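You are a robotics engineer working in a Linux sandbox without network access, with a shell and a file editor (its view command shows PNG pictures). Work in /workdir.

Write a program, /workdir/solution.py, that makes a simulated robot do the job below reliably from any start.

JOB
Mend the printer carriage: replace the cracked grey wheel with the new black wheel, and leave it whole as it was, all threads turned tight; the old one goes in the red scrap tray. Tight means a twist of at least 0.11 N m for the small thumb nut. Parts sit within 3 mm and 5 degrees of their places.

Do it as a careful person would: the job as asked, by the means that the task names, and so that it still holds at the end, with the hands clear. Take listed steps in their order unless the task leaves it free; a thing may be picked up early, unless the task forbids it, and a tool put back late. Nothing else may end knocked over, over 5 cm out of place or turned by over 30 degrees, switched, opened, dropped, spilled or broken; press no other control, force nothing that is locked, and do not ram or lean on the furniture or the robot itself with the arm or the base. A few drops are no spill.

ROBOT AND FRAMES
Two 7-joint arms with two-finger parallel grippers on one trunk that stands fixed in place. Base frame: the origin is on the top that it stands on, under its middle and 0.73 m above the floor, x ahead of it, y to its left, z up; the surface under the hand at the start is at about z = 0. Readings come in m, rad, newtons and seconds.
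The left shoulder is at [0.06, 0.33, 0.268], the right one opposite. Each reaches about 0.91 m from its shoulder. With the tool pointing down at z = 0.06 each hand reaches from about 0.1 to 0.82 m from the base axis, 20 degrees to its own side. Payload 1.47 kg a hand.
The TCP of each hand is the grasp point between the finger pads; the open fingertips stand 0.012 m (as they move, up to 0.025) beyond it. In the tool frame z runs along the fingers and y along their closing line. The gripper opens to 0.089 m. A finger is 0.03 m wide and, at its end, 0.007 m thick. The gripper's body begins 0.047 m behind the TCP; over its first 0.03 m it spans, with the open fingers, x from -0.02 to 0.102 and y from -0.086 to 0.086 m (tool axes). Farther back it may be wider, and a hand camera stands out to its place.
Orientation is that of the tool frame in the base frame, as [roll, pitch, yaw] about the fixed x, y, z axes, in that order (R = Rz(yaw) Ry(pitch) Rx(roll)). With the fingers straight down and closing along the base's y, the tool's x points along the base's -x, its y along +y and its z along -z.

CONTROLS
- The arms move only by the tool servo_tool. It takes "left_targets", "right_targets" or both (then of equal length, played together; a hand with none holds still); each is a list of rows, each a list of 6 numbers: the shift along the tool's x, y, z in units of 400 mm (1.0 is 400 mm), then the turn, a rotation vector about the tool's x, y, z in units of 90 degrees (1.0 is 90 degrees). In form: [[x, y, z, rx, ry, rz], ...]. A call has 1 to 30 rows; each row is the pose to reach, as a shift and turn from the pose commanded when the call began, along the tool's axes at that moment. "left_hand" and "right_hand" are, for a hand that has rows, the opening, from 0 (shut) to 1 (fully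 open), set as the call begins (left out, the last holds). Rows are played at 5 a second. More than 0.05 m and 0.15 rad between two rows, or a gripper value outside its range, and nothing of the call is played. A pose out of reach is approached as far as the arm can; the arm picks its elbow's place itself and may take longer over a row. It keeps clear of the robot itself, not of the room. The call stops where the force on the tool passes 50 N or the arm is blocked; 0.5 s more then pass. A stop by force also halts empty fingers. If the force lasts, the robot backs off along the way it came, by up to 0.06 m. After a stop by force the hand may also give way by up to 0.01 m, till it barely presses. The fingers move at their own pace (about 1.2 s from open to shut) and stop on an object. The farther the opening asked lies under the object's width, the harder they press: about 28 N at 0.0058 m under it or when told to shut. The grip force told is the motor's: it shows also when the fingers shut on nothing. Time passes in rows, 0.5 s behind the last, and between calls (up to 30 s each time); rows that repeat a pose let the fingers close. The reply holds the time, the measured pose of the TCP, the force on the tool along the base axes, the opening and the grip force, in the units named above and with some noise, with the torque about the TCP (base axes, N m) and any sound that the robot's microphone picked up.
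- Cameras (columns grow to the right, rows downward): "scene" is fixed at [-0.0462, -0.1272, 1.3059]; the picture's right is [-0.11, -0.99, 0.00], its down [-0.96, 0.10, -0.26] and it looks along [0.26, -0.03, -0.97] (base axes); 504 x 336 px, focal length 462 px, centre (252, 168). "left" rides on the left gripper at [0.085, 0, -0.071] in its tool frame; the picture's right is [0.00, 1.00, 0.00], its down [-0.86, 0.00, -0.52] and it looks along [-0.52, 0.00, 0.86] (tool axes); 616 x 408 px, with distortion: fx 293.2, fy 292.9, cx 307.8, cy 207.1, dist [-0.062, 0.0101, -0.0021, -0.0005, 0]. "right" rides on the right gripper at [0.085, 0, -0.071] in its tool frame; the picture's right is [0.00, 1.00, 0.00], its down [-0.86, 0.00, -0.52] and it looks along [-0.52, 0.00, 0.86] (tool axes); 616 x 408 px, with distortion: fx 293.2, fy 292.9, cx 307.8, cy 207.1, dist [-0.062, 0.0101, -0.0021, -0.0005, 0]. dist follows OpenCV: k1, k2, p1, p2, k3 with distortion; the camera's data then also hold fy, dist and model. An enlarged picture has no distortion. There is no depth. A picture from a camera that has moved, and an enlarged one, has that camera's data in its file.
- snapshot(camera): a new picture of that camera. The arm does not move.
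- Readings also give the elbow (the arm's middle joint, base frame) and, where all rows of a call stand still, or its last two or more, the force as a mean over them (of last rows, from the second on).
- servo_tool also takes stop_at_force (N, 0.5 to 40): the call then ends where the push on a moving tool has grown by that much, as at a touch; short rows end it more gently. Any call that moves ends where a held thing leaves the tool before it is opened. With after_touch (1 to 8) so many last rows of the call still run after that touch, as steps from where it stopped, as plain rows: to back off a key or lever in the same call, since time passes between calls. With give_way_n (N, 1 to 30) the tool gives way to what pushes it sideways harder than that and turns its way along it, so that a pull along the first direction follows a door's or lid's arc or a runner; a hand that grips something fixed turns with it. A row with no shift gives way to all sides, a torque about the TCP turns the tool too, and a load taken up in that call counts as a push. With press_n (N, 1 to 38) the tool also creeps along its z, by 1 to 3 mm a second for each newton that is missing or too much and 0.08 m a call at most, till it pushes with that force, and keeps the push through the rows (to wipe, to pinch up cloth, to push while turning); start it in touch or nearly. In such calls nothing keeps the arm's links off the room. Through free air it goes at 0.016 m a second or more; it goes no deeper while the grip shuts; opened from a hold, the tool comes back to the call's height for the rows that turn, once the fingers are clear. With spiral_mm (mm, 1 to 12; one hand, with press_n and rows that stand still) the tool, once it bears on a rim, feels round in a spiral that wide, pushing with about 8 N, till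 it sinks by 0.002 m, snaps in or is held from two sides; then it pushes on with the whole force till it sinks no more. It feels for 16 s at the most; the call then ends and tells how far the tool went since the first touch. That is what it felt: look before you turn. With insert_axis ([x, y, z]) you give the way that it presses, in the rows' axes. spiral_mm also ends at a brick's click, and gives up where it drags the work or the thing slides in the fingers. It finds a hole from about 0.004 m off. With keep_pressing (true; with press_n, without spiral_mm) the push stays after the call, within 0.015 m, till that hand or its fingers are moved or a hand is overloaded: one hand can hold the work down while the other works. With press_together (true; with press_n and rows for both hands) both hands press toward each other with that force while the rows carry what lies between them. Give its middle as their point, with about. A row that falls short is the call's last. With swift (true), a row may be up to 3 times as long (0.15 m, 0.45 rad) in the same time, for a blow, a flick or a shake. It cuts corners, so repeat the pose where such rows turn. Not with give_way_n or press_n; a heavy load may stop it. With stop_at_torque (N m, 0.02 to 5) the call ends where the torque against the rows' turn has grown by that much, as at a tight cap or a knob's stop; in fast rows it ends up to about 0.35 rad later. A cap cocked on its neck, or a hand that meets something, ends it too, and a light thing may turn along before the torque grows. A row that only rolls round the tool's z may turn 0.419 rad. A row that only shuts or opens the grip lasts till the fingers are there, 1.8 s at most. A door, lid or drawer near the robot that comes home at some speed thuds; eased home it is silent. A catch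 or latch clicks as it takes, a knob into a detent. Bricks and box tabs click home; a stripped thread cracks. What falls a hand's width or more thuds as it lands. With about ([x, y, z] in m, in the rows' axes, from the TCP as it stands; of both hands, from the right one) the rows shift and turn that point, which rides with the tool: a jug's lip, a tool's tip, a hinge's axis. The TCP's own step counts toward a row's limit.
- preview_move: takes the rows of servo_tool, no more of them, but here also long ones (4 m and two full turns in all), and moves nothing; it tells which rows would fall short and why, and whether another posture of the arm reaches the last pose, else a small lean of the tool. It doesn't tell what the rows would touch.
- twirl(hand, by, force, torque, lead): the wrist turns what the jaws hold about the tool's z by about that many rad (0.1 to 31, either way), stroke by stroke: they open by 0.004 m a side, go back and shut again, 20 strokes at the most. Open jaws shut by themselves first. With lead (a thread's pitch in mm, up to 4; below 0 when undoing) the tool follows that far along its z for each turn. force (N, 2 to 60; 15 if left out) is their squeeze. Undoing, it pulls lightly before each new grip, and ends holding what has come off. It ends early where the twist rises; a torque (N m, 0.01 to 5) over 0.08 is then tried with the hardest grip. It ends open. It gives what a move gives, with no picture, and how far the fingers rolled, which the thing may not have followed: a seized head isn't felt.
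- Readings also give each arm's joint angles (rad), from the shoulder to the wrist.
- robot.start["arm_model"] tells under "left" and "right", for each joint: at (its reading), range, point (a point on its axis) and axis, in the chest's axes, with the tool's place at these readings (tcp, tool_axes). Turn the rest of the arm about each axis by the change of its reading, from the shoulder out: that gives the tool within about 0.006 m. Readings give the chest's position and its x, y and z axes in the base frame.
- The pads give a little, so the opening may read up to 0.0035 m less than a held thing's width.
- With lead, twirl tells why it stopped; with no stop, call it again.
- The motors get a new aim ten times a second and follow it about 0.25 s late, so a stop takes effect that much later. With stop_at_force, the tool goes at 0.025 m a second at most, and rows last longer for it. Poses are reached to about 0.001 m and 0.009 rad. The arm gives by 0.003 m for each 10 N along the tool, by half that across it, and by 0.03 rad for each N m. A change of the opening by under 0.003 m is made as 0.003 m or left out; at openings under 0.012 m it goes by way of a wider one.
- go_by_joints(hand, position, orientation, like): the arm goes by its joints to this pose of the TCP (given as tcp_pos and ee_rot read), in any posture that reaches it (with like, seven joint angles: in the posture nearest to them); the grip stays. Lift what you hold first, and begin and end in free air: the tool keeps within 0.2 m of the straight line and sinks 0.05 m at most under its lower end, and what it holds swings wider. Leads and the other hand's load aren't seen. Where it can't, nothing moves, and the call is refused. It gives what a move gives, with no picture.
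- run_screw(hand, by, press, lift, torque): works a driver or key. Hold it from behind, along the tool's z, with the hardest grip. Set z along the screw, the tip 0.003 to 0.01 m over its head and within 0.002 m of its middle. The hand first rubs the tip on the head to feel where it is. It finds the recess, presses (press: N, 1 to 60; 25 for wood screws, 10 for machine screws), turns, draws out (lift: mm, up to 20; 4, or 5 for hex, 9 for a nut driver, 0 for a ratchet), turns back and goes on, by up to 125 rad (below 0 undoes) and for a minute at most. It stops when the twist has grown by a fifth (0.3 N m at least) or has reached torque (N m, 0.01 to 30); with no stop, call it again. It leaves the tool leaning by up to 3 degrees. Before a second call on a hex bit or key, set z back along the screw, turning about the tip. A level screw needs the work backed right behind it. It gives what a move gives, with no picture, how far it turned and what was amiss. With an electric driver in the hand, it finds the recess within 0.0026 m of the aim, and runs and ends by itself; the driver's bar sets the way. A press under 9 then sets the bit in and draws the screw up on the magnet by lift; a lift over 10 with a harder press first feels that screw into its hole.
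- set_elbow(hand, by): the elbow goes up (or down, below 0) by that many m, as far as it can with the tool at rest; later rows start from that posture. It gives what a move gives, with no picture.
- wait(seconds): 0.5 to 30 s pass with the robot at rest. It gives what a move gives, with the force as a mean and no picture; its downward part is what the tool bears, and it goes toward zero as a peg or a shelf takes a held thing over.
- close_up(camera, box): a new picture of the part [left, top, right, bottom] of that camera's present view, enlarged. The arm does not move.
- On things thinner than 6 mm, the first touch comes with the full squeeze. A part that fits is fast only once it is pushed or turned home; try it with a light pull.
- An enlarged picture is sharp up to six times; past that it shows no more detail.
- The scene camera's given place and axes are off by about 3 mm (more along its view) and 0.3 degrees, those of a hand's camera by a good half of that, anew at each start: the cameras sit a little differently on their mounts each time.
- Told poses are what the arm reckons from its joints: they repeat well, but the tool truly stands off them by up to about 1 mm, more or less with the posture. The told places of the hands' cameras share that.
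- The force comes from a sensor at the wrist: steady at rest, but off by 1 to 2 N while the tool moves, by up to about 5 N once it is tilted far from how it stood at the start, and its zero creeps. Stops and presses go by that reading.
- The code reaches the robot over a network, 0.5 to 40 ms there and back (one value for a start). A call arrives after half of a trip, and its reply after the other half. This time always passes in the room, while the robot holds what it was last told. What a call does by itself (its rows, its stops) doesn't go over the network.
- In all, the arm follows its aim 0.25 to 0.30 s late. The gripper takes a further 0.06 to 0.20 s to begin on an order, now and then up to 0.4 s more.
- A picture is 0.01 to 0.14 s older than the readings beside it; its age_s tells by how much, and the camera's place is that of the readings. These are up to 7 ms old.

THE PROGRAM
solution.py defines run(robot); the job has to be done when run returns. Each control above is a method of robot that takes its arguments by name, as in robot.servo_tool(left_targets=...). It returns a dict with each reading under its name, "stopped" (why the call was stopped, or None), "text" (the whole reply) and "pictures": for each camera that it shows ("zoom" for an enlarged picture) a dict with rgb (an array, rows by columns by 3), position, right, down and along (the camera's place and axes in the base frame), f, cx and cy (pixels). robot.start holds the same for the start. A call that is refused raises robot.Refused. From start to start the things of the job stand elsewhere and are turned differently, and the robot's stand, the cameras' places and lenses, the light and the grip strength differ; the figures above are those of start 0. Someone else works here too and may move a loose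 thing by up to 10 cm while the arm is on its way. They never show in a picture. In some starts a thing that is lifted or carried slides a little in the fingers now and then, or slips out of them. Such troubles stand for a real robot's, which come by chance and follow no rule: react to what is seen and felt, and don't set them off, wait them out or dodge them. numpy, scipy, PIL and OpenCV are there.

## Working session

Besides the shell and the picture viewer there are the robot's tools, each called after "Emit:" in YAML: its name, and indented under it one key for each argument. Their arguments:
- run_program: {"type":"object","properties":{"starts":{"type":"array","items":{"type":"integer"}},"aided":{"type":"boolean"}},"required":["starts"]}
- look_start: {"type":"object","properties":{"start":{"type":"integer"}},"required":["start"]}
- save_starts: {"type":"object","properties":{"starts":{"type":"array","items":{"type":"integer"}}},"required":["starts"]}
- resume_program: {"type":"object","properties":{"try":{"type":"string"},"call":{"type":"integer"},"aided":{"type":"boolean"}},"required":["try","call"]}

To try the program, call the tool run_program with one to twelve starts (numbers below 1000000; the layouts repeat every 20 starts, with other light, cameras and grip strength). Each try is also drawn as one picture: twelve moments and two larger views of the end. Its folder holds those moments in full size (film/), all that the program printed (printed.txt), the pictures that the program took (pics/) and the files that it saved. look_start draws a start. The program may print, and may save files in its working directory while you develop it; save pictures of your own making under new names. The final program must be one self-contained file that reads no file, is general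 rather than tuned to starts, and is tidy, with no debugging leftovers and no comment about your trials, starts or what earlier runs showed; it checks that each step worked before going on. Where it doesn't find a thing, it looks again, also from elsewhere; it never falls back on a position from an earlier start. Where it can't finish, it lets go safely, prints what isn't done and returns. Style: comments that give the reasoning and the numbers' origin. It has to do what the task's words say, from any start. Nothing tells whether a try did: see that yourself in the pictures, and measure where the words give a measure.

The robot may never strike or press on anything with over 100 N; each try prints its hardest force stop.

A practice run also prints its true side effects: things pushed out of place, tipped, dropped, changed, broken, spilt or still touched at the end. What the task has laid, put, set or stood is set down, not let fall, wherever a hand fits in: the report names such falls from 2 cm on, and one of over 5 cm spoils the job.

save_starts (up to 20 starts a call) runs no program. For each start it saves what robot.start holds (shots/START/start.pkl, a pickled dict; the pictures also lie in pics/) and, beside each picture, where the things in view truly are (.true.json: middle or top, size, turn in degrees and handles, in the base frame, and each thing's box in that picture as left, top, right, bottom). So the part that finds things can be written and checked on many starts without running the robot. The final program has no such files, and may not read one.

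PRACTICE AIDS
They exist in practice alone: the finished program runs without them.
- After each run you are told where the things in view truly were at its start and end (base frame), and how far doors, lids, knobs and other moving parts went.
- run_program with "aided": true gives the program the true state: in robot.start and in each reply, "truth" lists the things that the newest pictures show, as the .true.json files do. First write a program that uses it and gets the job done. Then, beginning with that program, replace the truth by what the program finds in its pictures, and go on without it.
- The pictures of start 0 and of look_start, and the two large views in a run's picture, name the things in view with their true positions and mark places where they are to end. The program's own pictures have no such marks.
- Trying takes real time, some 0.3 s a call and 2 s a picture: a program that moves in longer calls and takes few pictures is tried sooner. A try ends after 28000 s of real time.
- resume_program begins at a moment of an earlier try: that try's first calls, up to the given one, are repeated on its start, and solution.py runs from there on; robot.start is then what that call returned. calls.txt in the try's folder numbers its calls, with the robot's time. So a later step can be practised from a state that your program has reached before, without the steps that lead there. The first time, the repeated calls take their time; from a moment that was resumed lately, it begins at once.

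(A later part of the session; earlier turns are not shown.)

Emit:
run_program:
  starts: [81,100,102,103,107,109,111,117,118,101,116,104]
  aided: true

```text
start 81: the program ran to its end; ended at 1233 s after 611 calls; force stops 0; side effects: none; picture: runs/036_start81/film.png
truly, at the start (base frame, m): print head middle [0.21, -0.011, 0.044], turned -49.0 degrees; black wheel middle [0.333, -0.068, 0.005], turned 130.0 degrees; black wheel middle [0.216, 0.031, 0.059], turned -49.0 degrees; back plate middle [0.218, -0.004, 0.07], turned -49.0 degrees; small thumb nut middle [0.202, -0.018, 0.084], turned -49.0 degrees; small thumb nut middle [0.216, 0.031, 0.084], turned -49.0 degrees; small thumb nut middle [0.253, -0.011, 0.084], turned -49.0 degrees; cracked grey wheel middle [0.202, -0.018, 0.059], turned -49.0 degrees; red scrap tray top [0.336, -0.215, 0.004], turned 67.0 degrees; leaflet middle [0.559, -0.177, 0.133], turned -91.0 degrees; resin bishop middle [0.445, 0.27, 0.028], turned 180.0 degrees; resin pawn middle [0.37, 0.27, 0.022], turned 180.0 degrees; red scrap tray middle [0.336, -0.215, 0.012], turned 67.0 degrees; resin rook middle [0.425, 0.345, 0.025], turned 180.0 degrees
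truly, at the end (base frame, m): print head middle [0.212, -0.022, 0.044], turned -43.0 degrees; black wheel middle [0.205, -0.03, 0.059], turned 135.0 degrees; black wheel middle [0.214, 0.02, 0.059], turned -43.0 degrees; black wheel middle [0.255, -0.018, 0.059], turned -43.0 degrees; back plate middle [0.22, -0.015, 0.07], turned -42.0 degrees; small thumb nut middle [0.205, -0.03, 0.084], turned 121.0 degrees; small thumb nut middle [0.213, 0.02, 0.084], turned -154.0 degrees; small thumb nut middle [0.255, -0.018, 0.084], turned 178.0 degrees; cracked grey wheel middle [0.339, -0.216, 0.009], turned -57.0 degrees; red scrap tray top [0.336, -0.215, 0.004], turned 67.0 degrees; corner post middle [0.305, 0.36, 0.035], turned 0.0 degrees; mold base middle [0.37, 0.53, 0.049], turned -90.0 degrees; top frame middle [0.23, 0.53, 0.016], turned -90.0 degrees; corner post middle [0.24, 0.36, 0.035], turned 90.0 degrees; brown flat box left side middle [0.283, -0.588, 0.002], turned to 0.0 degrees (shut 90.0, open 0.0); leaflet middle [0.589, 0.53, 0.133], turned -90.0 degrees
truly, parts that move: brown flat box left side turns from 90 (shut) to 0 (open) degrees: 0 at the start, 0 to 0 on the way, 0 at the end; brown flat box left back ear turns from 90 (shut) to 0 (open) degrees: 0 at the start, 0 to 0 on the way, 0 at the end; brown flat box left lid wing turns from 90 (shut) to 0 (open) degrees: 0 at the start, 0 to 0 on the way, 0 at the end; brown flat box left front ear turns from 90 (shut) to 0 (open) degrees: -0 at the start, -0 to -0 on the way, -0 at the end; brown flat box back wall turns from 90 (shut) to 0 (open) degrees: -0 at the start, -0 to -0 on the way, -0 at the end
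The new wheel is on, the nuts are tight, and the old wheel is in the tray.
calls 611 clock 1232.6 real 3153

start 100: the program ran to its end; ended at 1355 s after 657 calls; force stops 0; side effects: none; picture: runs/036_start100/film.png
truly, at the start (base frame, m): print head middle [0.306, -0.086, 0.044], turned -32.0 degrees; black wheel middle [0.097, 0.053, 0.005], turned -124.0 degrees; black wheel middle [0.3, -0.044, 0.059], turned -32.0 degrees; black wheel middle [0.347, -0.073, 0.059], turned -32.0 degrees; back plate middle [0.312, -0.077, 0.07], turned -32.0 degrees; small thumb nut middle [0.3, -0.095, 0.084], turned -32.0 degrees; small thumb nut middle [0.3, -0.044, 0.084], turned -32.0 degrees; small thumb nut middle [0.347, -0.073, 0.084], turned -32.0 degrees; cracked grey wheel middle [0.3, -0.095, 0.059], turned -32.0 degrees; red scrap tray top [0.302, -0.234, 0.004], turned 37.0 degrees; red scrap tray middle [0.302, -0.234, 0.012], turned 37.0 degrees; resin pawn middle [0.37, 0.27, 0.022], turned 180.0 degrees; leaflet middle [0.562, -0.246, 0.133], turned -100.0 degrees; resin bishop middle [0.445, 0.27, 0.028], turned 180.0 degrees; corner post middle [0.305, 0.295, 0.035], turned -90.0 degrees; resin rook middle [0.425, 0.345, 0.025], turned 180.0 degrees
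truly, at the end (base frame, m): print head middle [0.314, -0.093, 0.044], turned -29.0 degrees; black wheel middle [0.309, -0.103, 0.059], turned 45.0 degrees; black wheel middle [0.305, -0.052, 0.059], turned -29.0 degrees; black wheel middle [0.354, -0.079, 0.059], turned -29.0 degrees; back plate middle [0.319, -0.084, 0.07], turned -29.0 degrees; small thumb nut middle [0.308, -0.103, 0.084], turned -65.0 degrees; small thumb nut middle [0.305, -0.051, 0.084], turned 36.0 degrees; small thumb nut middle [0.354, -0.079, 0.084], turned -146.0 degrees; cracked grey wheel middle [0.301, -0.234, 0.009], turned -33.0 degrees; red scrap tray top [0.302, -0.234, 0.004], turned 37.0 degrees; corner post middle [0.305, 0.36, 0.035], turned 0.0 degrees; mold base middle [0.37, 0.53, 0.049], turned -90.0 degrees; top frame middle [0.23, 0.53, 0.016], turned -90.0 degrees; corner post middle [0.24, 0.36, 0.035], turned 90.0 degrees; brown flat box left side middle [0.283, -0.588, 0.002], turned to 0.0 degrees (shut 90.0, open 0.0); leaflet middle [0.589, 0.53, 0.133], turned -90.0 degrees
truly, parts that move: brown flat box left side turns from 90 (shut) to 0 (open) degrees: 0 at the start, 0 to 0 on the way, 0 at the end; brown flat box left back ear turns from 90 (shut) to 0 (open) degrees: 0 at the start, 0 to 0 on the way, 0 at the end; brown flat box left front ear turns from 90 (shut) to 0 (open) degrees: -0 at the start, -0 to -0 on the way, -0 at the end; brown flat box left lid wing turns from 90 (shut) to 0 (open) degrees: 0 at the start, 0 to 0 on the way, 0 at the end
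Mishap: the fingers didn't shut on the black wheel.
The new wheel is on, the nuts are tight, and the old wheel is in the tray.
calls 657 clock 1354.7 real 3367

start 102: the program ran to its end; ended at 1161 s after 604 calls; force stops 0; side effects: none; picture: runs/036_start102/film.png
truly, at the start (base frame, m): print head middle [0.552, -0.031, 0.044], turned 169.0 degrees; black wheel middle [0.396, -0.046, 0.005], turned 87.0 degrees; black wheel middle [0.573, -0.068, 0.059], turned 169.0 degrees; black wheel middle [0.518, -0.057, 0.059], turned 169.0 degrees; back plate middle [0.55, -0.041, 0.07], turned 169.0 degrees; small thumb nut middle [0.554, -0.02, 0.084], turned 169.0 degrees; small thumb nut middle [0.573, -0.068, 0.084], turned 169.0 degrees; small thumb nut middle [0.518, -0.057, 0.084], turned 169.0 degrees; cracked grey wheel middle [0.554, -0.02, 0.059], turned 169.0 degrees; red scrap tray top [0.272, 0.004, 0.004], turned -1.0 degrees; leaflet middle [0.37, -0.255, 0.133], turned 176.0 degrees; red scrap tray middle [0.272, 0.004, 0.012], turned -1.0 degrees; corner post middle [0.795, 0.06, 0.035], turned -180.0 degrees; corner post middle [0.795, -0.005, 0.035], turned -180.0 degrees
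truly, at the end (base frame, m): print head middle [0.552, -0.03, 0.044], turned 169.0 degrees; black wheel middle [0.554, -0.019, 0.059], turned 53.0 degrees; black wheel middle [0.573, -0.067, 0.059], turned 169.0 degrees; black wheel middle [0.518, -0.056, 0.059], turned 168.0 degrees; back plate middle [0.549, -0.04, 0.07], turned 168.0 degrees; small thumb nut middle [0.554, -0.02, 0.084], turned 105.0 degrees; small thumb nut middle [0.573, -0.067, 0.084], turned -25.0 degrees; small thumb nut middle [0.518, -0.056, 0.084], turned -68.0 degrees; cracked grey wheel middle [0.272, 0.005, 0.009], turned -128.0 degrees; red scrap tray top [0.272, 0.004, 0.004], turned -1.0 degrees; leaflet middle [0.37, -0.255, 0.133], turned 176.0 degrees
truly, parts that move: brown flat box left side turns from 90 (shut) to 0 (open) degrees: 0 at the start, 0 to 0 on the way, 0 at the end; brown flat box left back ear turns from 90 (shut) to 0 (open) degrees: 0 at the start, 0 to 0 on the way, 0 at the end; brown flat box left front ear turns from 90 (shut) to 0 (open) degrees: -0 at the start, -0 to -0 on the way, -0 at the end; brown flat box left lid wing turns from 90 (shut) to 0 (open) degrees: 0 at the start, 0 to 0 on the way, 0 at the end
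The new wheel is on, the nuts are tight, and the old wheel is in the tray.
calls 604 clock 1161.4 real 3039

start 103: the program ran to its end; ended at 1146 s after 596 calls; force stops 0; side effects: none; picture: runs/036_start103/film.png
truly, at the start (base frame, m): print head middle [0.346, -0.1, 0.044], turned -128.0 degrees; spacer middle [0.338, -0.093, 0.05], turned -128.0 degrees; black wheel middle [0.152, -0.199, 0.005], turned -86.0 degrees; black wheel middle [0.389, -0.098, 0.059], turned -128.0 degrees; black wheel middle [0.354, -0.142, 0.059], turned -128.0 degrees; back plate middle [0.355, -0.107, 0.07], turned -128.0 degrees; small thumb nut middle [0.338, -0.093, 0.084], turned -128.0 degrees; small thumb nut middle [0.389, -0.098, 0.084], turned -128.0 degrees; small thumb nut middle [0.354, -0.142, 0.084], turned -128.0 degrees; cracked grey wheel middle [0.338, -0.093, 0.059], turned -128.0 degrees; red scrap tray top [0.408, -0.26, 0.004], turned -33.0 degrees; leaflet middle [0.583, -0.207, 0.133], turned -91.0 degrees; red scrap tray middle [0.408, -0.26, 0.012], turned -33.0 degrees; resin bishop middle [0.445, 0.17, 0.028], turned -180.0 degrees; resin pawn middle [0.37, 0.17, 0.022], turned -180.0 degrees; corner post middle [0.305, 0.195, 0.035], turned -90.0 degrees
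truly, at the end (base frame, m): print head middle [0.346, -0.102, 0.044], turned -128.0 degrees; black wheel middle [0.337, -0.095, 0.059], turned -88.0 degrees; black wheel middle [0.388, -0.1, 0.059], turned -128.0 degrees; black wheel middle [0.354, -0.144, 0.059], turned -128.0 degrees; back plate middle [0.354, -0.108, 0.07], turned -128.0 degrees; small thumb nut middle [0.337, -0.096, 0.084], turned 85.0 degrees; small thumb nut middle [0.388, -0.1, 0.084], turned 57.0 degrees; small thumb nut middle [0.354, -0.144, 0.084], turned 21.0 degrees; cracked grey wheel middle [0.408, -0.261, 0.009], turned -156.0 degrees; red scrap tray top [0.408, -0.26, 0.004], turned -33.0 degrees; mold base middle [0.37, 0.43, 0.049], turned -90.0 degrees; top frame middle [0.23, 0.43, 0.016], turned -90.0 degrees; leaflet middle [0.589, 0.43, 0.133], turned -90.0 degrees; corner post middle [0.305, 0.26, 0.035], turned 0.0 degrees; corner post middle [0.24, 0.26, 0.035], turned 90.0 degrees; brown flat box left side middle [0.283, -0.688, 0.002], turned to 0.0 degrees (shut 90.0, open 0.0)
truly, parts that move: brown flat box left side turns from 90 (shut) to 0 (open) degrees: 0 at the start, 0 to 0 on the way, 0 at the end; brown flat box left back ear turns from 90 (shut) to 0 (open) degrees: 0 at the start, 0 to 0 on the way, 0 at the end; brown flat box left front ear turns from 90 (shut) to 0 (open) degrees: -0 at the start, -0 to -0 on the way, -0 at the end
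The new wheel is on, the nuts are tight, and the old wheel is in the tray.
calls 596 clock 1146.4 real 3012

start 107: the program ran to its end; ended at 1211 s after 607 calls; force stops 0; side effects: none; picture: runs/036_start107/film.png
truly, at the start (base frame, m): print head middle [0.2, -0.076, 0.044], turned -55.0 degrees; black wheel middle [0.175, 0.109, 0.005], turned -151.0 degrees; back plate middle [0.209, -0.07, 0.07], turned -55.0 degrees; small thumb nut middle [0.191, -0.083, 0.084], turned -55.0 degrees; small thumb nut middle [0.21, -0.035, 0.084], turned -55.0 degrees; small thumb nut middle [0.242, -0.081, 0.084], turned -55.0 degrees; red scrap tray top [0.339, -0.182, 0.004], turned 158.0 degrees; leaflet middle [0.52, -0.003, 0.133], turned -93.0 degrees; red scrap tray middle [0.339, -0.182, 0.012], turned 158.0 degrees; brown flat box left back ear middle [0.345, -0.538, 0.002], turned to 0.0 degrees (shut 90.0, open 0.0); brown flat box left lid wing middle [0.456, -0.548, 0.002], turned to 0.0 degrees (shut 90.0, open 0.0); brown flat box left side middle [0.233, -0.538, 0.002], turned to 0.0 degrees (shut 90.0, open 0.0); brown flat box back wall middle [0.345, -0.65, 0.002], turned to -0.0 degrees (shut 90.0, open 0.0); brown flat box lid middle [0.452, -0.65, 0.002], turned to 0.0 degrees (shut 90.0, open 0.0); brown flat box left front ear middle [0.121, -0.538, 0.002], turned to -0.0 degrees (shut 90.0, open 0.0)
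truly, at the end (base frame, m): print head middle [0.199, -0.076, 0.044], turned -55.0 degrees; spacer middle [0.19, -0.082, 0.05], turned -56.0 degrees; black wheel middle [0.19, -0.082, 0.059], turned 165.0 degrees; spacer middle [0.209, -0.035, 0.05], turned -55.0 degrees; black wheel middle [0.209, -0.035, 0.059], turned -55.0 degrees; black wheel middle [0.241, -0.08, 0.059], turned -56.0 degrees; back plate middle [0.207, -0.07, 0.07], turned -55.0 degrees; small thumb nut middle [0.19, -0.082, 0.084], turned 51.0 degrees; small thumb nut middle [0.209, -0.034, 0.084], turned 33.0 degrees; small thumb nut middle [0.241, -0.08, 0.084], turned -161.0 degrees; cracked grey wheel middle [0.339, -0.184, 0.009], turned -12.0 degrees; red scrap tray top [0.339, -0.182, 0.004], turned 158.0 degrees; corner post middle [0.255, 0.41, 0.035], turned 0.0 degrees; leaflet middle [0.539, 0.58, 0.133], turned -90.0 degrees; resin rook middle [0.375, 0.395, 0.025], turned 180.0 degrees; brown flat box left back ear middle [0.345, -0.538, 0.002], turned to 0.0 degrees (shut 90.0, open 0.0)
truly, parts that move: brown flat box left back ear turns from 90 (shut) to 0 (open) degrees: 0 at the start, 0 to 0 on the way, 0 at the end; brown flat box left lid wing turns from 90 (shut) to 0 (open) degrees: 0 at the start, 0 to 0 on the way, 0 at the end; brown flat box left side turns from 90 (shut) to 0 (open) degrees: 0 at the start, 0 to 0 on the way, 0 at the end; brown flat box back wall turns from 90 (shut) to 0 (open) degrees: -0 at the start, -0 to -0 on the way, -0 at the end; brown flat box lid turns from 90 (shut) to 0 (open) degrees: 0 at the start, 0 to 0 on the way, 0 at the end; brown flat box left front ear turns from 90 (shut) to 0 (open) degrees: -0 at the start, -0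 to -0 on the way, -0 at the end
The new wheel is on, the nuts are tight, and the old wheel is in the tray.
calls 607 clock 1210.5 real 3168

start 109: the program ran to its end; ended at 1233 s after 632 calls; force stops 0; side effects: none; picture: runs/036_start109/film.png
truly, at the start (base frame, m): print head middle [0.381, -0.098, 0.044], turned -160.0 degrees; black wheel middle [0.392, 0.041, 0.005], turned -126.0 degrees; black wheel middle [0.418, -0.118, 0.059], turned -160.0 degrees; spacer middle [0.365, -0.137, 0.05], turned -160.0 degrees; black wheel middle [0.365, -0.137, 0.059], turned -160.0 degrees; back plate middle [0.385, -0.108, 0.07], turned -160.0 degrees; small thumb nut middle [0.377, -0.087, 0.084], turned -160.0 degrees; small thumb nut middle [0.418, -0.118, 0.084], turned -160.0 degrees; small thumb nut middle [0.365, -0.137, 0.084], turned -160.0 degrees; cracked grey wheel middle [0.377, -0.087, 0.059], turned -160.0 degrees; red scrap tray top [0.24, -0.087, 0.004], turned -179.0 degrees; leaflet middle [0.571, 0.011, 0.133], turned -92.0 degrees; brown flat box left back ear middle [0.395, -0.488, 0.002], turned to 0.0 degrees (shut 90.0, open 0.0); brown flat box left lid wing middle [0.506, -0.498, 0.002], turned to 0.0 degrees (shut 90.0, open 0.0); resin bishop middle [0.445, 0.37, 0.028], turned -180.0 degrees; resin pawn middle [0.37, 0.37, 0.022], turned -180.0 degrees
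truly, at the end (base frame, m): print head middle [0.384, -0.102, 0.044], turned -160.0 degrees; black wheel middle [0.38, -0.091, 0.059], turned -153.0 degrees; black wheel middle [0.421, -0.122, 0.059], turned -161.0 degrees; black wheel middle [0.368, -0.141, 0.059], turned -161.0 degrees; back plate middle [0.387, -0.111, 0.07], turned -160.0 degrees; small thumb nut middle [0.38, -0.091, 0.084], turned 43.0 degrees; small thumb nut middle [0.421, -0.122, 0.084], turned -91.0 degrees; small thumb nut middle [0.368, -0.141, 0.084], turned -14.0 degrees; cracked grey wheel middle [0.239, -0.089, 0.009], turned -135.0 degrees; red scrap tray top [0.24, -0.087, 0.004], turned -179.0 degrees; corner post middle [0.305, 0.395, 0.035], turned -90.0 degrees; corner post middle [0.24, 0.395, 0.035], turned -90.0 degrees; resin rook middle [0.425, 0.445, 0.025], turned -180.0 degrees; brown flat box left side middle [0.283, -0.488, 0.002], turned to 0.0 degrees (shut 90.0, open 0.0); brown flat box left back ear middle [0.395, -0.488, 0.002], turned to 0.0 degrees (shut 90.0, open 0.0); resin pawn middle [0.37, 0.37, 0.022], turned -180.0 degrees
truly, parts that move: brown flat box left back ear turns from 90 (shut) to 0 (open) degrees: 0 at the start, 0 to 0 on the way, 0 at the end; brown flat box left lid wing turns from 90 (shut) to 0 (open) degrees: 0 at the start, 0 to 0 on the way, 0 at the end; brown flat box left side turns from 90 (shut) to 0 (open) degrees: 0 at the start, 0 to 0 on the way, 0 at the end; brown flat box back wall turns from 90 (shut) to 0 (open) degrees: -0 at the start, -0 to -0 on the way, -0 at the end; brown flat box left front ear turns from 90 (shut) to 0 (open) degrees: -0 at the start, -0 to -0 on the way, -0 at the end
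The new wheel is on, the nuts are tight, and the old wheel is in the tray.
calls 632 clock 1233.2 real 3458

start 111: the program ran to its end; ended at 1238 s after 641 calls; force stops 0; side effects: none; picture: runs/036_start111/film.png
truly, at the start (base frame, m): print head middle [0.158, 0.003, 0.044], turned -90.0 degrees; black wheel middle [0.27, -0.062, 0.005], turned -33.0 degrees; black wheel middle [0.19, 0.031, 0.059], turned -90.0 degrees; back plate middle [0.168, 0.003, 0.07], turned -90.0 degrees; small thumb nut middle [0.147, 0.003, 0.084], turned -90.0 degrees; small thumb nut middle [0.19, 0.031, 0.084], turned -90.0 degrees; small thumb nut middle [0.19, -0.025, 0.084], turned -90.0 degrees; cracked grey wheel middle [0.147, 0.003, 0.059], turned -90.0 degrees; red scrap tray top [0.26, -0.145, 0.004], turned -93.0 degrees; leaflet middle [0.524, -0.094, 0.133], turned -86.0 degrees; red scrap tray middle [0.26, -0.145, 0.012], turned -93.0 degrees; resin bishop middle [0.445, 0.27, 0.028], turned 180.0 degrees; resin pawn middle [0.37, 0.27, 0.022], turned 180.0 degrees; resin rook middle [0.425, 0.345, 0.025], turned 180.0 degrees; brown flat box left back ear middle [0.395, -0.588, 0.002], turned to 0.0 degrees (shut 90.0, open 0.0); corner post middle [0.305, 0.36, 0.035], turned 0.0 degrees
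truly, at the end (base frame, m): print head middle [0.157, 0.002, 0.044], turned -90.0 degrees; black wheel middle [0.147, 0.002, 0.059], turned -19.0 degrees; black wheel middle [0.189, 0.03, 0.059], turned -90.0 degrees; black wheel middle [0.189, -0.026, 0.059], turned -91.0 degrees; back plate middle [0.168, 0.002, 0.07], turned -90.0 degrees; small thumb nut middle [0.146, 0.002, 0.084], turned 121.0 degrees; small thumb nut middle [0.189, 0.03, 0.084], turned 159.0 degrees; small thumb nut middle [0.189, -0.026, 0.084], turned 11.0 degrees; cracked grey wheel middle [0.261, -0.145, 0.009], turned -105.0 degrees; red scrap tray top [0.26, -0.145, 0.004], turned -93.0 degrees; corner post middle [0.305, 0.36, 0.035], turned 0.0 degrees; mold base middle [0.37, 0.53, 0.049], turned -90.0 degrees; top frame middle [0.23, 0.53, 0.016], turned -90.0 degrees; corner post middle [0.24, 0.36, 0.035], turned 90.0 degrees; brown flat box left side middle [0.283, -0.588, 0.002], turned to 0.0 degrees (shut 90.0, open 0.0); leaflet middle [0.589, 0.53, 0.133], turned -90.0 degrees
truly, parts that move: brown flat box left back ear turns from 90 (shut) to 0 (open) degrees: 0 at the start, 0 to 0 on the way, 0 at the end; brown flat box left lid wing turns from 90 (shut) to 0 (open) degrees: 0 at the start, 0 to 0 on the way, 0 at the end; brown flat box left side turns from 90 (shut) to 0 (open) degrees: 0 at the start, 0 to 0 on the way, 0 at the end; brown flat box left front ear turns from 90 (shut) to 0 (open) degrees: -0 at the start, -0 to -0 on the way, -0 at the end
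The new wheel is on, the nuts are tight, and the old wheel is in the tray.
calls 641 clock 1237.6 real 3686

start 117: the program ran to its end; ended at 1195 s after 609 calls; force stops 0; side effects: none; picture: runs/036_start117/film.png
truly, at the start (base frame, m): print head middle [0.357, -0.099, 0.044], turned -124.0 degrees; black wheel middle [0.155, -0.108, 0.005], turned -127.0 degrees; black wheel middle [0.399, -0.094, 0.059], turned -124.0 degrees; black wheel middle [0.368, -0.14, 0.059], turned -124.0 degrees; back plate middle [0.366, -0.105, 0.07], turned -124.0 degrees; small thumb nut middle [0.348, -0.093, 0.084], turned -124.0 degrees; small thumb nut middle [0.399, -0.094, 0.084], turned -124.0 degrees; small thumb nut middle [0.368, -0.14, 0.084], turned -124.0 degrees; cracked grey wheel middle [0.348, -0.093, 0.059], turned -124.0 degrees; red scrap tray top [0.195, -0.265, 0.004], turned -138.0 degrees; leaflet middle [0.54, -0.09, 0.133], turned -89.0 degrees; brown flat box left lid wing middle [0.456, -0.648, 0.002], turned to 0.0 degrees (shut 90.0, open 0.0); resin bishop middle [0.395, 0.22, 0.028], turned 180.0 degrees; brown flat box left back ear middle [0.345, -0.638, 0.002], turned to 0.0 degrees (shut 90.0, open 0.0); resin rook middle [0.375, 0.295, 0.025], turned 180.0 degrees
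truly, at the end (base frame, m): print head middle [0.358, -0.099, 0.044], turned -124.0 degrees; black wheel middle [0.349, -0.093, 0.059], turned -168.0 degrees; black wheel middle [0.4, -0.093, 0.059], turned -123.0 degrees; black wheel middle [0.37, -0.14, 0.059], turned -123.0 degrees; back plate middle [0.367, -0.105, 0.07], turned -123.0 degrees; small thumb nut middle [0.349, -0.093, 0.084], turned 77.0 degrees; small thumb nut middle [0.4, -0.094, 0.084], turned -147.0 degrees; small thumb nut middle [0.369, -0.14, 0.084], turned 92.0 degrees; cracked grey wheel middle [0.195, -0.267, 0.009], turned -115.0 degrees; red scrap tray top [0.195, -0.265, 0.004], turned -138.0 degrees; leaflet middle [0.539, 0.48, 0.133], turned -90.0 degrees; mold base middle [0.32, 0.48, 0.049], turned -90.0 degrees; top frame middle [0.18, 0.48, 0.016], turned -90.0 degrees; corner post middle [0.255, 0.31, 0.035], turned 0.0 degrees; brown flat box left back ear middle [0.345, -0.638, 0.002], turned to 0.0 degrees (shut 90.0, open 0.0); resin rook middle [0.375, 0.295, 0.025], turned 180.0 degrees
truly, parts that move: brown flat box left lid wing turns from 90 (shut) to 0 (open) degrees: 0 at the start, 0 to 0 on the way, 0 at the end; brown flat box left back ear turns from 90 (shut) to 0 (open) degrees: 0 at the start, 0 to 0 on the way, 0 at the end; brown flat box left side turns from 90 (shut) to 0 (open) degrees: 0 at the start, 0 to 0 on the way, 0 at the end; brown flat box left front ear turns from 90 (shut) to 0 (open) degrees: -0 at the start, -0 to -0 on the way, -0 at the end
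The new wheel is on, the nuts are tight, and the old wheel is in the tray.
calls 609 clock 1195.5 real 3453

start 118: the program ran to its end; ended at 1242 s after 665 calls; force stops 0; side effects: none; picture: runs/036_start118/film.png
truly, at the start (base frame, m): print head middle [0.288, -0.098, 0.044], turned -85.0 degrees; black wheel middle [0.133, -0.191, 0.005], turned 50.0 degrees; black wheel middle [0.318, -0.068, 0.059], turned -85.0 degrees; black wheel middle [0.323, -0.123, 0.059], turned -85.0 degrees; back plate middle [0.299, -0.097, 0.07], turned -85.0 degrees; small thumb nut middle [0.277, -0.099, 0.084], turned -85.0 degrees; small thumb nut middle [0.318, -0.068, 0.084], turned -85.0 degrees; small thumb nut middle [0.323, -0.123, 0.084], turned -85.0 degrees; cracked grey wheel middle [0.277, -0.099, 0.059], turned -85.0 degrees; red scrap tray top [0.213, -0.281, 0.004], turned -179.0 degrees; leaflet middle [0.493, -0.244, 0.133], turned -97.0 degrees; resin bishop middle [0.445, 0.17, 0.028], turned 180.0 degrees; resin rook middle [0.425, 0.245, 0.025], turned 180.0 degrees; red scrap tray middle [0.213, -0.281, 0.012], turned -179.0 degrees; brown flat box left back ear middle [0.395, -0.688, 0.002], turned to 0.0 degrees (shut 90.0, open 0.0); brown flat box left side middle [0.283, -0.688, 0.002], turned to 0.0 degrees (shut 90.0, open 0.0)
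truly, at the end (base frame, m): print head middle [0.289, -0.098, 0.044], turned -85.0 degrees; black wheel middle [0.278, -0.099, 0.059], turned -59.0 degrees; black wheel middle [0.318, -0.068, 0.059], turned -84.0 degrees; black wheel middle [0.323, -0.123, 0.059], turned -85.0 degrees; back plate middle [0.299, -0.098, 0.07], turned -85.0 degrees; small thumb nut middle [0.278, -0.099, 0.084], turned 53.0 degrees; small thumb nut middle [0.318, -0.068, 0.084], turned 129.0 degrees; small thumb nut middle [0.323, -0.123, 0.084], turned 40.0 degrees; cracked grey wheel middle [0.214, -0.283, 0.009], turned -65.0 degrees; red scrap tray top [0.213, -0.282, 0.004], turned -179.0 degrees; mold base middle [0.37, 0.43, 0.049], turned -90.0 degrees; top frame middle [0.23, 0.43, 0.016], turned -90.0 degrees; leaflet middle [0.589, 0.43, 0.133], turned -90.0 degrees; corner post middle [0.305, 0.26, 0.035], turned 0.0 degrees; leaflet middle [0.493, -0.244, 0.133], turned -97.0 degrees; corner post middle [0.24, 0.26, 0.035], turned 90.0 degrees
truly, parts that move: brown flat box left back ear turns from 90 (shut) to 0 (open) degrees: 0 at the start, 0 to 0 on the way, 0 at the end; brown flat box left side turns from 90 (shut) to 0 (open) degrees: 0 at the start, 0 to 0 on the way, 0 at the end; brown flat box left front ear turns from 90 (shut) to 0 (open) degrees: -0 at the start, -0 to -0 on the way, -0 at the end
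The new wheel is on, the nuts are tight, and the old wheel is in the tray.
calls 665 clock 1241.7 real 3456

start 101: the program ran to its end; ended at 1118 s after 575 calls; force stops 0; side effects: none; picture: runs/036_start101/film.png
truly, at the start (base frame, m): print head middle [0.21, -0.011, 0.044], turned -49.0 degrees; black wheel middle [0.333, -0.068, 0.005], turned 130.0 degrees; black wheel middle [0.216, 0.031, 0.059], turned -49.0 degrees; back plate middle [0.218, -0.004, 0.07], turned -49.0 degrees; small thumb nut middle [0.202, -0.018, 0.084], turned -49.0 degrees; small thumb nut middle [0.216, 0.031, 0.084], turned -49.0 degrees; small thumb nut middle [0.253, -0.011, 0.084], turned -49.0 degrees; cracked grey wheel middle [0.202, -0.018, 0.059], turned -49.0 degrees; red scrap tray top [0.336, -0.215, 0.004], turned 67.0 degrees; leaflet middle [0.559, -0.177, 0.133], turned -91.0 degrees; red scrap tray middle [0.336, -0.215, 0.012], turned 67.0 degrees; resin pawn middle [0.37, 0.27, 0.022], turned 180.0 degrees; resin bishop middle [0.445, 0.27, 0.028], turned 180.0 degrees; corner post middle [0.305, 0.295, 0.035], turned -90.0 degrees; resin rook middle [0.425, 0.345, 0.025], turned 180.0 degrees; corner post middle [0.305, 0.36, 0.035], turned 0.0 degrees
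truly, at the end (base frame, m): print head middle [0.197, -0.018, 0.044], turned -48.0 degrees; black wheel middle [0.189, -0.025, 0.059], turned 135.0 degrees; black wheel middle [0.202, 0.024, 0.059], turned -49.0 degrees; black wheel middle [0.239, -0.017, 0.059], turned -48.0 degrees; back plate middle [0.204, -0.011, 0.07], turned -48.0 degrees; small thumb nut middle [0.189, -0.025, 0.084], turned 110.0 degrees; small thumb nut middle [0.202, 0.025, 0.084], turned 13.0 degrees; small thumb nut middle [0.24, -0.017, 0.084], turned -171.0 degrees; cracked grey wheel middle [0.336, -0.214, 0.009], turned -56.0 degrees; red scrap tray top [0.336, -0.215, 0.004], turned 67.0 degrees; corner post middle [0.305, 0.36, 0.035], turned 0.0 degrees; mold base middle [0.37, 0.53, 0.049], turned -90.0 degrees; top frame middle [0.23, 0.53, 0.016], turned -90.0 degrees; corner post middle [0.24, 0.36, 0.035], turned 90.0 degrees; brown flat box left side middle [0.283, -0.588, 0.002], turned to 0.0 degrees (shut 90.0, open 0.0); leaflet middle [0.589, 0.53, 0.133], turned -90.0 degrees
truly, parts that move: brown flat box left side turns from 90 (shut) to 0 (open) degrees: 0 at the start, 0 to 0 on the way, 0 at the end; brown flat box left back ear turns from 90 (shut) to 0 (open) degrees: 0 at the start, 0 to 0 on the way, 0 at the end; brown flat box left lid wing turns from 90 (shut) to 0 (open) degrees: 0 at the start, 0 to 0 on the way, 0 at the end; brown flat box left front ear turns from 90 (shut) to 0 (open) degrees: -0 at the start, -0 to -0 on the way, -0 at the end; brown flat box back wall turns from 90 (shut) to 0 (open) degrees: -0 at the start, -0 to -0 on the way, -0 at the end
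The new wheel is on, the nuts are tight, and the old wheel is in the tray.
calls 575 clock 1117.7 real 3155

start 116: the program ran to its end; ended at 1264 s after 680 calls; force stops 0; side effects: none; picture: runs/036_start116/film.png
truly, at the start (base frame, m): print head middle [0.214, 0.15, 0.044], turned -136.0 degrees; black wheel middle [0.339, -0.004, 0.005], turned -169.0 degrees; black wheel middle [0.216, 0.107, 0.059], turned -136.0 degrees; back plate middle [0.221, 0.142, 0.07], turned -136.0 degrees; small thumb nut middle [0.206, 0.158, 0.084], turned -136.0 degrees; small thumb nut middle [0.256, 0.146, 0.084], turned -136.0 degrees; small thumb nut middle [0.216, 0.107, 0.084], turned -136.0 degrees; cracked grey wheel middle [0.206, 0.158, 0.059], turned -136.0 degrees; red scrap tray top [0.193, -0.048, 0.004], turned 132.0 degrees; leaflet middle [0.501, 0.094, 0.133], turned -92.0 degrees; resin bishop middle [0.395, 0.42, 0.028], turned 180.0 degrees; resin rook middle [0.375, 0.495, 0.025], turned 180.0 degrees; resin pawn middle [0.32, 0.42, 0.022], turned 180.0 degrees; leaflet middle [0.539, 0.68, 0.133], turned -90.0 degrees; corner post middle [0.255, 0.445, 0.035], turned -90.0 degrees; mold base middle [0.32, 0.68, 0.049], turned -90.0 degrees
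truly, at the end (base frame, m): print head middle [0.213, 0.15, 0.044], turned -136.0 degrees; black wheel middle [0.205, 0.159, 0.059], turned -178.0 degrees; black wheel middle [0.255, 0.147, 0.059], turned -137.0 degrees; black wheel middle [0.215, 0.108, 0.059], turned -136.0 degrees; back plate middle [0.22, 0.143, 0.07], turned -136.0 degrees; small thumb nut middle [0.205, 0.158, 0.084], turned -75.0 degrees; small thumb nut middle [0.255, 0.147, 0.084], turned -5.0 degrees; small thumb nut middle [0.215, 0.108, 0.084], turned 136.0 degrees; cracked grey wheel middle [0.193, -0.047, 0.009], turned -142.0 degrees; red scrap tray top [0.193, -0.048, 0.004], turned 132.0 degrees; corner post middle [0.255, 0.51, 0.035], turned 0.0 degrees; corner post middle [0.255, 0.445, 0.035], turned -90.0 degrees; resin rook middle [0.375, 0.495, 0.025], turned 180.0 degrees; resin pawn middle [0.32, 0.42, 0.022], turned 180.0 degrees; corner post middle [0.19, 0.51, 0.035], turned 90.0 degrees; resin bishop middle [0.395, 0.42, 0.028], turned 180.0 degrees
truly, parts that move: brown flat box left lid wing turns from 90 (shut) to 0 (open) degrees: 0 at the start, 0 to 0 on the way, 0 at the end; brown flat box left back ear turns from 90 (shut) to 0 (open) degrees: 0 at the start, 0 to 0 on the way, 0 at the end; brown flat box back wall turns from 90 (shut) to 0 (open) degrees: -0 at the start, -0 to -0 on the way, -0 at the end; brown flat box left side turns from 90 (shut) to 0 (open) degrees: 0 at the start, 0 to 0 on the way, 0 at the end
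Mishap: the thumb nut 1 slipped out of the fingers.
Mishap: the thumb nut 3 isn't down on its seat.
Mishap: the carriage slipped out of the fingers.
The new wheel is on, the nuts are tight, and the old wheel is in the tray.
calls 680 clock 1264.4 real 3716

start 104: the program ran to its end; ended at 1217 s after 630 calls; force stops 0; side effects: none; picture: runs/036_start104/film.png
truly, at the start (base frame, m): print head middle [0.25, -0.293, 0.044], turned -17.0 degrees; black wheel middle [0.293, 0.001, 0.005], turned 81.0 degrees; black wheel middle [0.232, -0.254, 0.059], turned -17.0 degrees; black wheel middle [0.286, -0.271, 0.059], turned -17.0 degrees; back plate middle [0.253, -0.283, 0.07], turned -17.0 degrees; small thumb nut middle [0.247, -0.304, 0.084], turned -17.0 degrees; small thumb nut middle [0.232, -0.254, 0.084], turned -17.0 degrees; small thumb nut middle [0.286, -0.271, 0.084], turned -17.0 degrees; cracked grey wheel middle [0.247, -0.304, 0.059], turned -17.0 degrees; red scrap tray top [0.405, -0.102, 0.004], turned -127.0 degrees; leaflet middle [0.59, -0.139, 0.133], turned -90.0 degrees; brown flat box left back ear middle [0.395, -0.588, 0.002], turned to 0.0 degrees (shut 90.0, open 0.0); red scrap tray middle [0.405, -0.102, 0.012], turned -127.0 degrees; brown flat box left lid wing middle [0.506, -0.598, 0.002], turned to 0.0 degrees (shut 90.0, open 0.0); brown flat box left side middle [0.283, -0.588, 0.002], turned to 0.0 degrees (shut 90.0, open 0.0); brown flat box back wall middle [0.396, -0.7, 0.002], turned to -0.0 degrees (shut 90.0, open 0.0)
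truly, at the end (base frame, m): print head middle [0.249, -0.295, 0.044], turned -17.0 degrees; black wheel middle [0.245, -0.306, 0.059], turned 10.0 degrees; black wheel middle [0.231, -0.257, 0.059], turned -17.0 degrees; black wheel middle [0.284, -0.273, 0.059], turned -16.0 degrees; back plate middle [0.252, -0.286, 0.07], turned -17.0 degrees; small thumb nut middle [0.245, -0.306, 0.084], turned 106.0 degrees; small thumb nut middle [0.231, -0.256, 0.084], turned 177.0 degrees; small thumb nut middle [0.285, -0.273, 0.084], turned -28.0 degrees; cracked grey wheel middle [0.407, -0.103, 0.009], turned 6.0 degrees; red scrap tray top [0.405, -0.102, 0.004], turned -127.0 degrees; corner post middle [0.305, 0.36, 0.035], turned 0.0 degrees; mold base middle [0.37, 0.53, 0.049], turned -90.0 degrees; top frame middle [0.23, 0.53, 0.016], turned -90.0 degrees; corner post middle [0.24, 0.36, 0.035], turned 90.0 degrees; brown flat box left side middle [0.283, -0.588, 0.002], turned to 0.0 degrees (shut 90.0, open 0.0); brown flat box left back ear middle [0.395, -0.588, 0.002], turned to 0.0 degrees (shut 90.0, open 0.0)
truly, parts that move: brown flat box left back ear turns from 90 (shut) to 0 (open) degrees: 0 at the start, 0 to 0 on the way, 0 at the end; brown flat box left lid wing turns from 90 (shut) to 0 (open) degrees: 0 at the start, 0 to 0 on the way, 0 at the end; brown flat box left side turns from 90 (shut) to 0 (open) degrees: 0 at the start, 0 to 0 on the way, 0 at the end; brown flat box back wall turns from 90 (shut) to 0 (open) degrees: -0 at the start, -0 to -0 on the way, -0 at the end; brown flat box lid turns from 90 (shut) to 0 (open) degrees: 0 at the start, 0 to 0 on the way, 0 at the end; brown flat box left front ear turns from 90 (shut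) to 0 (open) degrees: -0 at the start, -0 to -0 on the way, -0 at the end
The new wheel is on, the nuts are tight, and the old wheel is in the tray.
calls 630 clock 1216.9 real 3330
```

```bash
cd /workdir && cat dev/build.sh && dev/build.sh final && wc solution.py && (python -m pyflakes solution.py || true) && grep -n -i -E "truth|trial|start [0-9]|run [0-9]|debug|open\(|pickle|imwrite|np\.save|TODO|XXX|earlier run|tried" solution.py | head -40; diff -r src /tmp/src_036 && echo same
```

```text
#!/bin/bash
# build.sh [final | TRIES 'STEPS lambda' extra.py]
cd /workdir; cat src/*.py > solution.py
if [ "$1" != final ]; then
 printf '\nTRIES=%s\nSTEPS=%s\n' "${1:-6}" "${2:-lambda s:s}" >> solution.py; cat dev/dbg.py >> solution.py
 [ -n "$3" ] && cat "$3" >> solution.py
fi
python -c "import ast;ast.parse(open('/workdir/solution.py').read())" && wc -l solution.py
2338 solution.py
  2338  15401 124705 solution.py
796:        trial = pose + [0, 0, 0, 0, 0, yaw]
797:        trial[:3] = middle - turned(trial) @ model.middle
798:        points = placed(trial, outline[:, 0])
799:        strength = edge_strength(view, view.project(points + shifts[:, None]), drawn(view, outline, trial)[1])
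802:            best = (scores.max(), trial + np.r_[shifts[np.argmax(scores)], 0, 0, 0])
1333:        tried = []
1337:            if joints is None or any(np.abs(joints - known).max() < 0.25 for known in tried):
1339:            tried.append(joints)
1542:            trial = arm.load_pose((pinch + turn @ (origin - pinch) + [0, 0, drop], turn @ axes))
1543:            pose, support = fit(view, part.model, trial, free, 0.004)
2302:        for tried in range(tries):
2304:                if tried:
2307:                if tried in (2, 5):
2315:                if tried == tries - 1:
same
python3.13: No module named pyflakes
```

```bash
cd /workdir && sed -n 1,110p solution.py; grep -n "print(" solution.py
```

```text
"""Mends the printer carriage: the cracked grey wheel is changed for the new black one.

The carriage stands loose on the table with three upright studs. Each bears a wheel; a T-shaped back plate lies
over the wheels, and two thumb nuts clamp it. One hand holds the carriage while the other breaks the nuts loose.
That hand then takes off nuts and plate, sets the grey wheel in the tray, puts the rest on again with the new
wheel, and turns the nuts tight. If the hands lack room where the carriage stands, it is shifted for the work and
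put back at the end.

Nothing is known of the layout beforehand. The hand cameras survey the table, which gives a height map for
keeping clear of the room and a first guess of where each thing is. Outlines of the parts are then fitted to
close-ups, again just before each grasp and after each placing, since things may slip or be moved.

Lengths are in m, angles in rad, forces in N, and places in the base frame unless something else is said.
"""
import functools
import itertools
from types import SimpleNamespace

import cv2
import numpy as np
from scipy import ndimage
from scipy.optimize import least_squares
from scipy.sparse.csgraph import connected_components
from scipy.spatial import cKDTree
from scipy.spatial.distance import cdist
from scipy.spatial.transform import Rotation


# ----------------------------------------------------------------------------
# Geometry and cameras
# ----------------------------------------------------------------------------

UP = np.array([0.0, 0.0, 1.0])


def wrap(angle):
    return (angle + np.pi) % (2 * np.pi) - np.pi


def ramp(value, zero, one):
    return np.clip((value - zero) / (one - zero), 0, 1)


def rot_z(angle):
    c, s = np.cos(angle), np.sin(angle)
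    return np.array([[c, -s, 0.0], [s, c, 0.0], [0.0, 0.0, 1.0]])


def rot(vector):
    return Rotation.from_rotvec(vector).as_matrix()


def tool_frame(yaw, tilt=0.0):
    """Fingers down, camera side toward `yaw`; a tilt over 0 leans the fingers toward the camera side."""
    return rot_z(yaw) @ np.diag([1.0, -1.0, -1.0]) @ rot([0.0, tilt, 0.0])


def yaw_of(frame):
    return np.arctan2(frame[1, 0], frame[0, 0])


def at(xy, z):
    return np.array([xy[0], xy[1], z], float)


class View:
    """A hand camera's picture, with the camera's place, the tool's pose, and the tool-frame boxes in the way."""

    def __init__(self, picture, position, frame, hiders):
        self.rgb = np.asarray(picture["rgb"])
        self.height, self.width = self.rgb.shape[:2]
        self.position, self.frame, self.hiders = position, frame, hiders
        self.origin = self.told_origin = np.array(picture["position"], float)
        self.axes = self.told_axes = np.array([picture["right"], picture["down"], picture["along"]], float)
        self.focal = np.array([picture["f"], picture.get("fy", picture["f"])], float)
        self.centre = np.array([picture["cx"], picture["cy"]], float)
        self.dist = np.array(picture.get("dist", np.zeros(5)), float)

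    def mounted(self, error):
        """Puts the camera where it truly sits: `error` is its shift and turn from the told place, in tool axes."""
        self.origin = self.told_origin + self.frame @ error[:3]
        self.axes = self.told_axes @ rot(self.frame @ error[3:]).T
        return self

    def project(self, points):
        """Pixels of points in the base frame; far outside the picture for those that the lens can't see."""
        local = (np.asarray(points, float) - self.origin) @ self.axes.T
        depth = np.maximum(local[..., 2], 1e-4)
        x, y = local[..., 0] / depth, local[..., 1] / depth
        k1, k2, p1, p2, k3 = self.dist
        r2 = np.minimum(x * x + y * y, 3.0)  # the lens model holds only inside the picture
        gain = 1 + r2 * (k1 + r2 * (k2 + r2 * k3))
        u = x * gain + 2 * p1 * x * y + p2 * (r2 + 2 * x * x)
        v = y * gain + p1 * (r2 + 2 * y * y) + 2 * p2 * x * y
        pixels = np.stack([u, v], -1) * self.focal + self.centre
        return np.where((r2 < 3.0)[..., None], pixels, -1e4)

    def rays(self, pixels):
        matrix = np.array([[self.focal[0], 0, self.centre[0]], [0, self.focal[1], self.centre[1]], [0, 0, 1.0]])
        flat = cv2.undistortPoints(np.array(pixels, float).reshape(-1, 1, 2), matrix, self.dist)[:, 0]
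        rays = np.c_[flat, np.ones(len(flat))] @ self.axes
        return rays / np.linalg.norm(rays, axis=1)[:, None]

    def inside(self, pixels, margin=1):
        return ((pixels[..., 0] >= margin) & (pixels[..., 0] <= self.width - 1 - margin)
                & (pixels[..., 1] >= margin) & (pixels[..., 1] <= self.height - 1 - margin))


class Kinematics:
    """One arm, from robot.start["arm_model"]."""
2313:                print(f"Mishap: {trouble}.")
2324:                print(f"While clearing away: {trouble}.")
2334:            print("Not done: " + "; ".join(purpose for purpose, _ in steps[done:]) + ".")
2337:        print("The new wheel is on, the nuts are tight, and the old wheel is in the tray.")
```

```bash
cd /workdir && sed -n 788,804p solution.py; sed -n 1536,1548p solution.py; sed -n 2285,2338p solution.py; python - <<'E'
import ast,re,collections
src=open('/workdir/solution.py').read()
t=ast.parse(src)
names=collections.Counter(re.findall(r'[A-Za-z_][A-Za-z_0-9]*',src))
for n in ast.walk(t):
    if isinstance(n,(ast.FunctionDef,ast.ClassDef)) and names[n.name]<2: print('unused def',n.name,n.lineno)
for n in t.body:
    if isinstance(n,ast.Assign):
        for x in ast.walk(n):
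            if isinstance(x,ast.Name) and isinstance(x.ctx,ast.Store) and names[x.id]<2: print('unused const',x.id)
    if isinstance(n,(ast.Import,ast.ImportFrom)):
        for a in n.names:
            if names[a.asname or a.name]<2: print('unused import',a.name)
for f in ast.walk(t):
    if isinstance(f,ast.FunctionDef):
        st={x.id for x in ast.walk(f) if isinstance(x,ast.Name) and isinstance(x.ctx,ast.Store)}
        ld={x.id for x in ast.walk(f) if isinstance(x,ast.Name) and isinstance(x.ctx,ast.Load)}
        u=st-ld-{'_'}
        if u: print('unused local',f.name,u)
        a={x.arg for x in f.args.args}-ld-{'self'}
        if a: print('unused arg',f.name,a)
print(max(map(len,src.splitlines())))
E
```

```text
        return pose
    outline = outline[::max(1, len(outline) // 130)]
    middle, lever = placed(pose, model.middle), np.abs(outline[:, 0] - model.middle).max()
    step = 3 * np.linalg.norm(middle - view.origin) / view.focal[0]
    ticks = np.arange(-np.ceil(reach / step), np.ceil(reach / step) + 1) * step
    shifts = np.array([(x, y, 0.0) for x in ticks for y in ticks])[:30000]
    best = (-1.0, pose)
    for yaw in np.linspace(-turn, turn, 2 * int(np.ceil(turn * min(lever, 0.02) / step)) + 1):
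        trial = pose + [0, 0, 0, 0, 0, yaw]
        trial[:3] = middle - turned(trial) @ model.middle
        points = placed(trial, outline[:, 0])
        strength = edge_strength(view, view.project(points + shifts[:, None]), drawn(view, outline, trial)[1])
        scores = (strength / (strength + FAINT_EDGE)).mean(1)
        if scores.max() > best[0]:
            best = (scores.max(), trial + np.r_[shifts[np.argmax(scores)], 0, 0, 0])
    return best[1]

        arm, part = self.arm, self.arm.load
        guess, (origin, axes) = arm.load_pose(), arm.grasp
        view, pinch = arm.close_up(part.model, guess, 0.008, past_load=False), origin + axes @ part.pinch
        free, fits = (0.003, 0.003, 0.001, 0.05, 0.05, 0.0 if part.round else 0.02), []
        for drop, lean in itertools.product((0.0, 0.003, 0.006, -0.003), (0.0, 0.07, -0.07, 0.15, -0.15, 0.3, -0.3)):
            turn = rot([0, lean, 0])
            trial = arm.load_pose((pinch + turn @ (origin - pinch) + [0, 0, drop], turn @ axes))
            pose, support = fit(view, part.model, trial, free, 0.004)
            fits.append((support - 15 * np.linalg.norm((pose - guess)[:3]), support, pose))  # in doubt, it has stayed put
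            if support > 0.8:
                break
        _, support, pose = max(fits, key=lambda item: item[0])
        if support > SEEN:
            self.come_down(*self.approach(self.carriage, lambda: self.mid_stroke(part, part.foot), NUT_OPEN), self.carriage)
        if is_nut:
            self.screw_down(part)
        self.let_go()
        self.look_at_carriage()
        self.see_on_stud(part)
        # A nut's height is seen to 0.0015 m, the plate's to 0.003 m. Tightening brings down what lies a little high.
        if part.foot is None or part.foot > part.seat + (0.0025 if is_nut else 0.005):
            part.last_seen = self.on_stud(part, 0)[:2]
            raise Stuck(f"the {part.name} isn't down on its seat")
        part.foot = part.seat

    # ---- the whole

    def attempt(self, step, tries=9):
        """Runs a step; after a mishap, clears the hands and runs it again."""
        cramped = False
        for tried in range(tries):
            try:
                if tried:
                    self.let_go()
                    self.put_down()
                if tried in (2, 5):
                    self.survey()  # a shadow may have passed for an obstacle
                if cramped and len(self.tight) < len(self.nuts):
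                    self.make_room()
                return step()
            except Exception as trouble:  # also a reckoning that fails: the step starts over from what is seen
                print(f"Mishap: {trouble}.")
                cramped = isinstance(trouble, Cramped)
                if tried == tries - 1:
                    raise

    def clear_away(self):
        """Sets down what is held and brings both arms to rest, as far as that can be done."""
        for action in (self.let_go, self.put_down, self.let_go, self.arm.rest, self.arm.other.rest):
            try:
                action()
            except Exception as trouble:
                print(f"While clearing away: {trouble}.")


def run(robot):
    job = Job(robot)
    steps = job.steps()
    for done, (_, step) in enumerate(steps):
        try:
            job.attempt(step)
        except Exception:
            print("Not done: " + "; ".join(purpose for purpose, _ in steps[done:]) + ".")
            break
    else:
        print("The new wheel is on, the nuts are tight, and the old wheel is in the tray.")
    job.clear_away()
135
```

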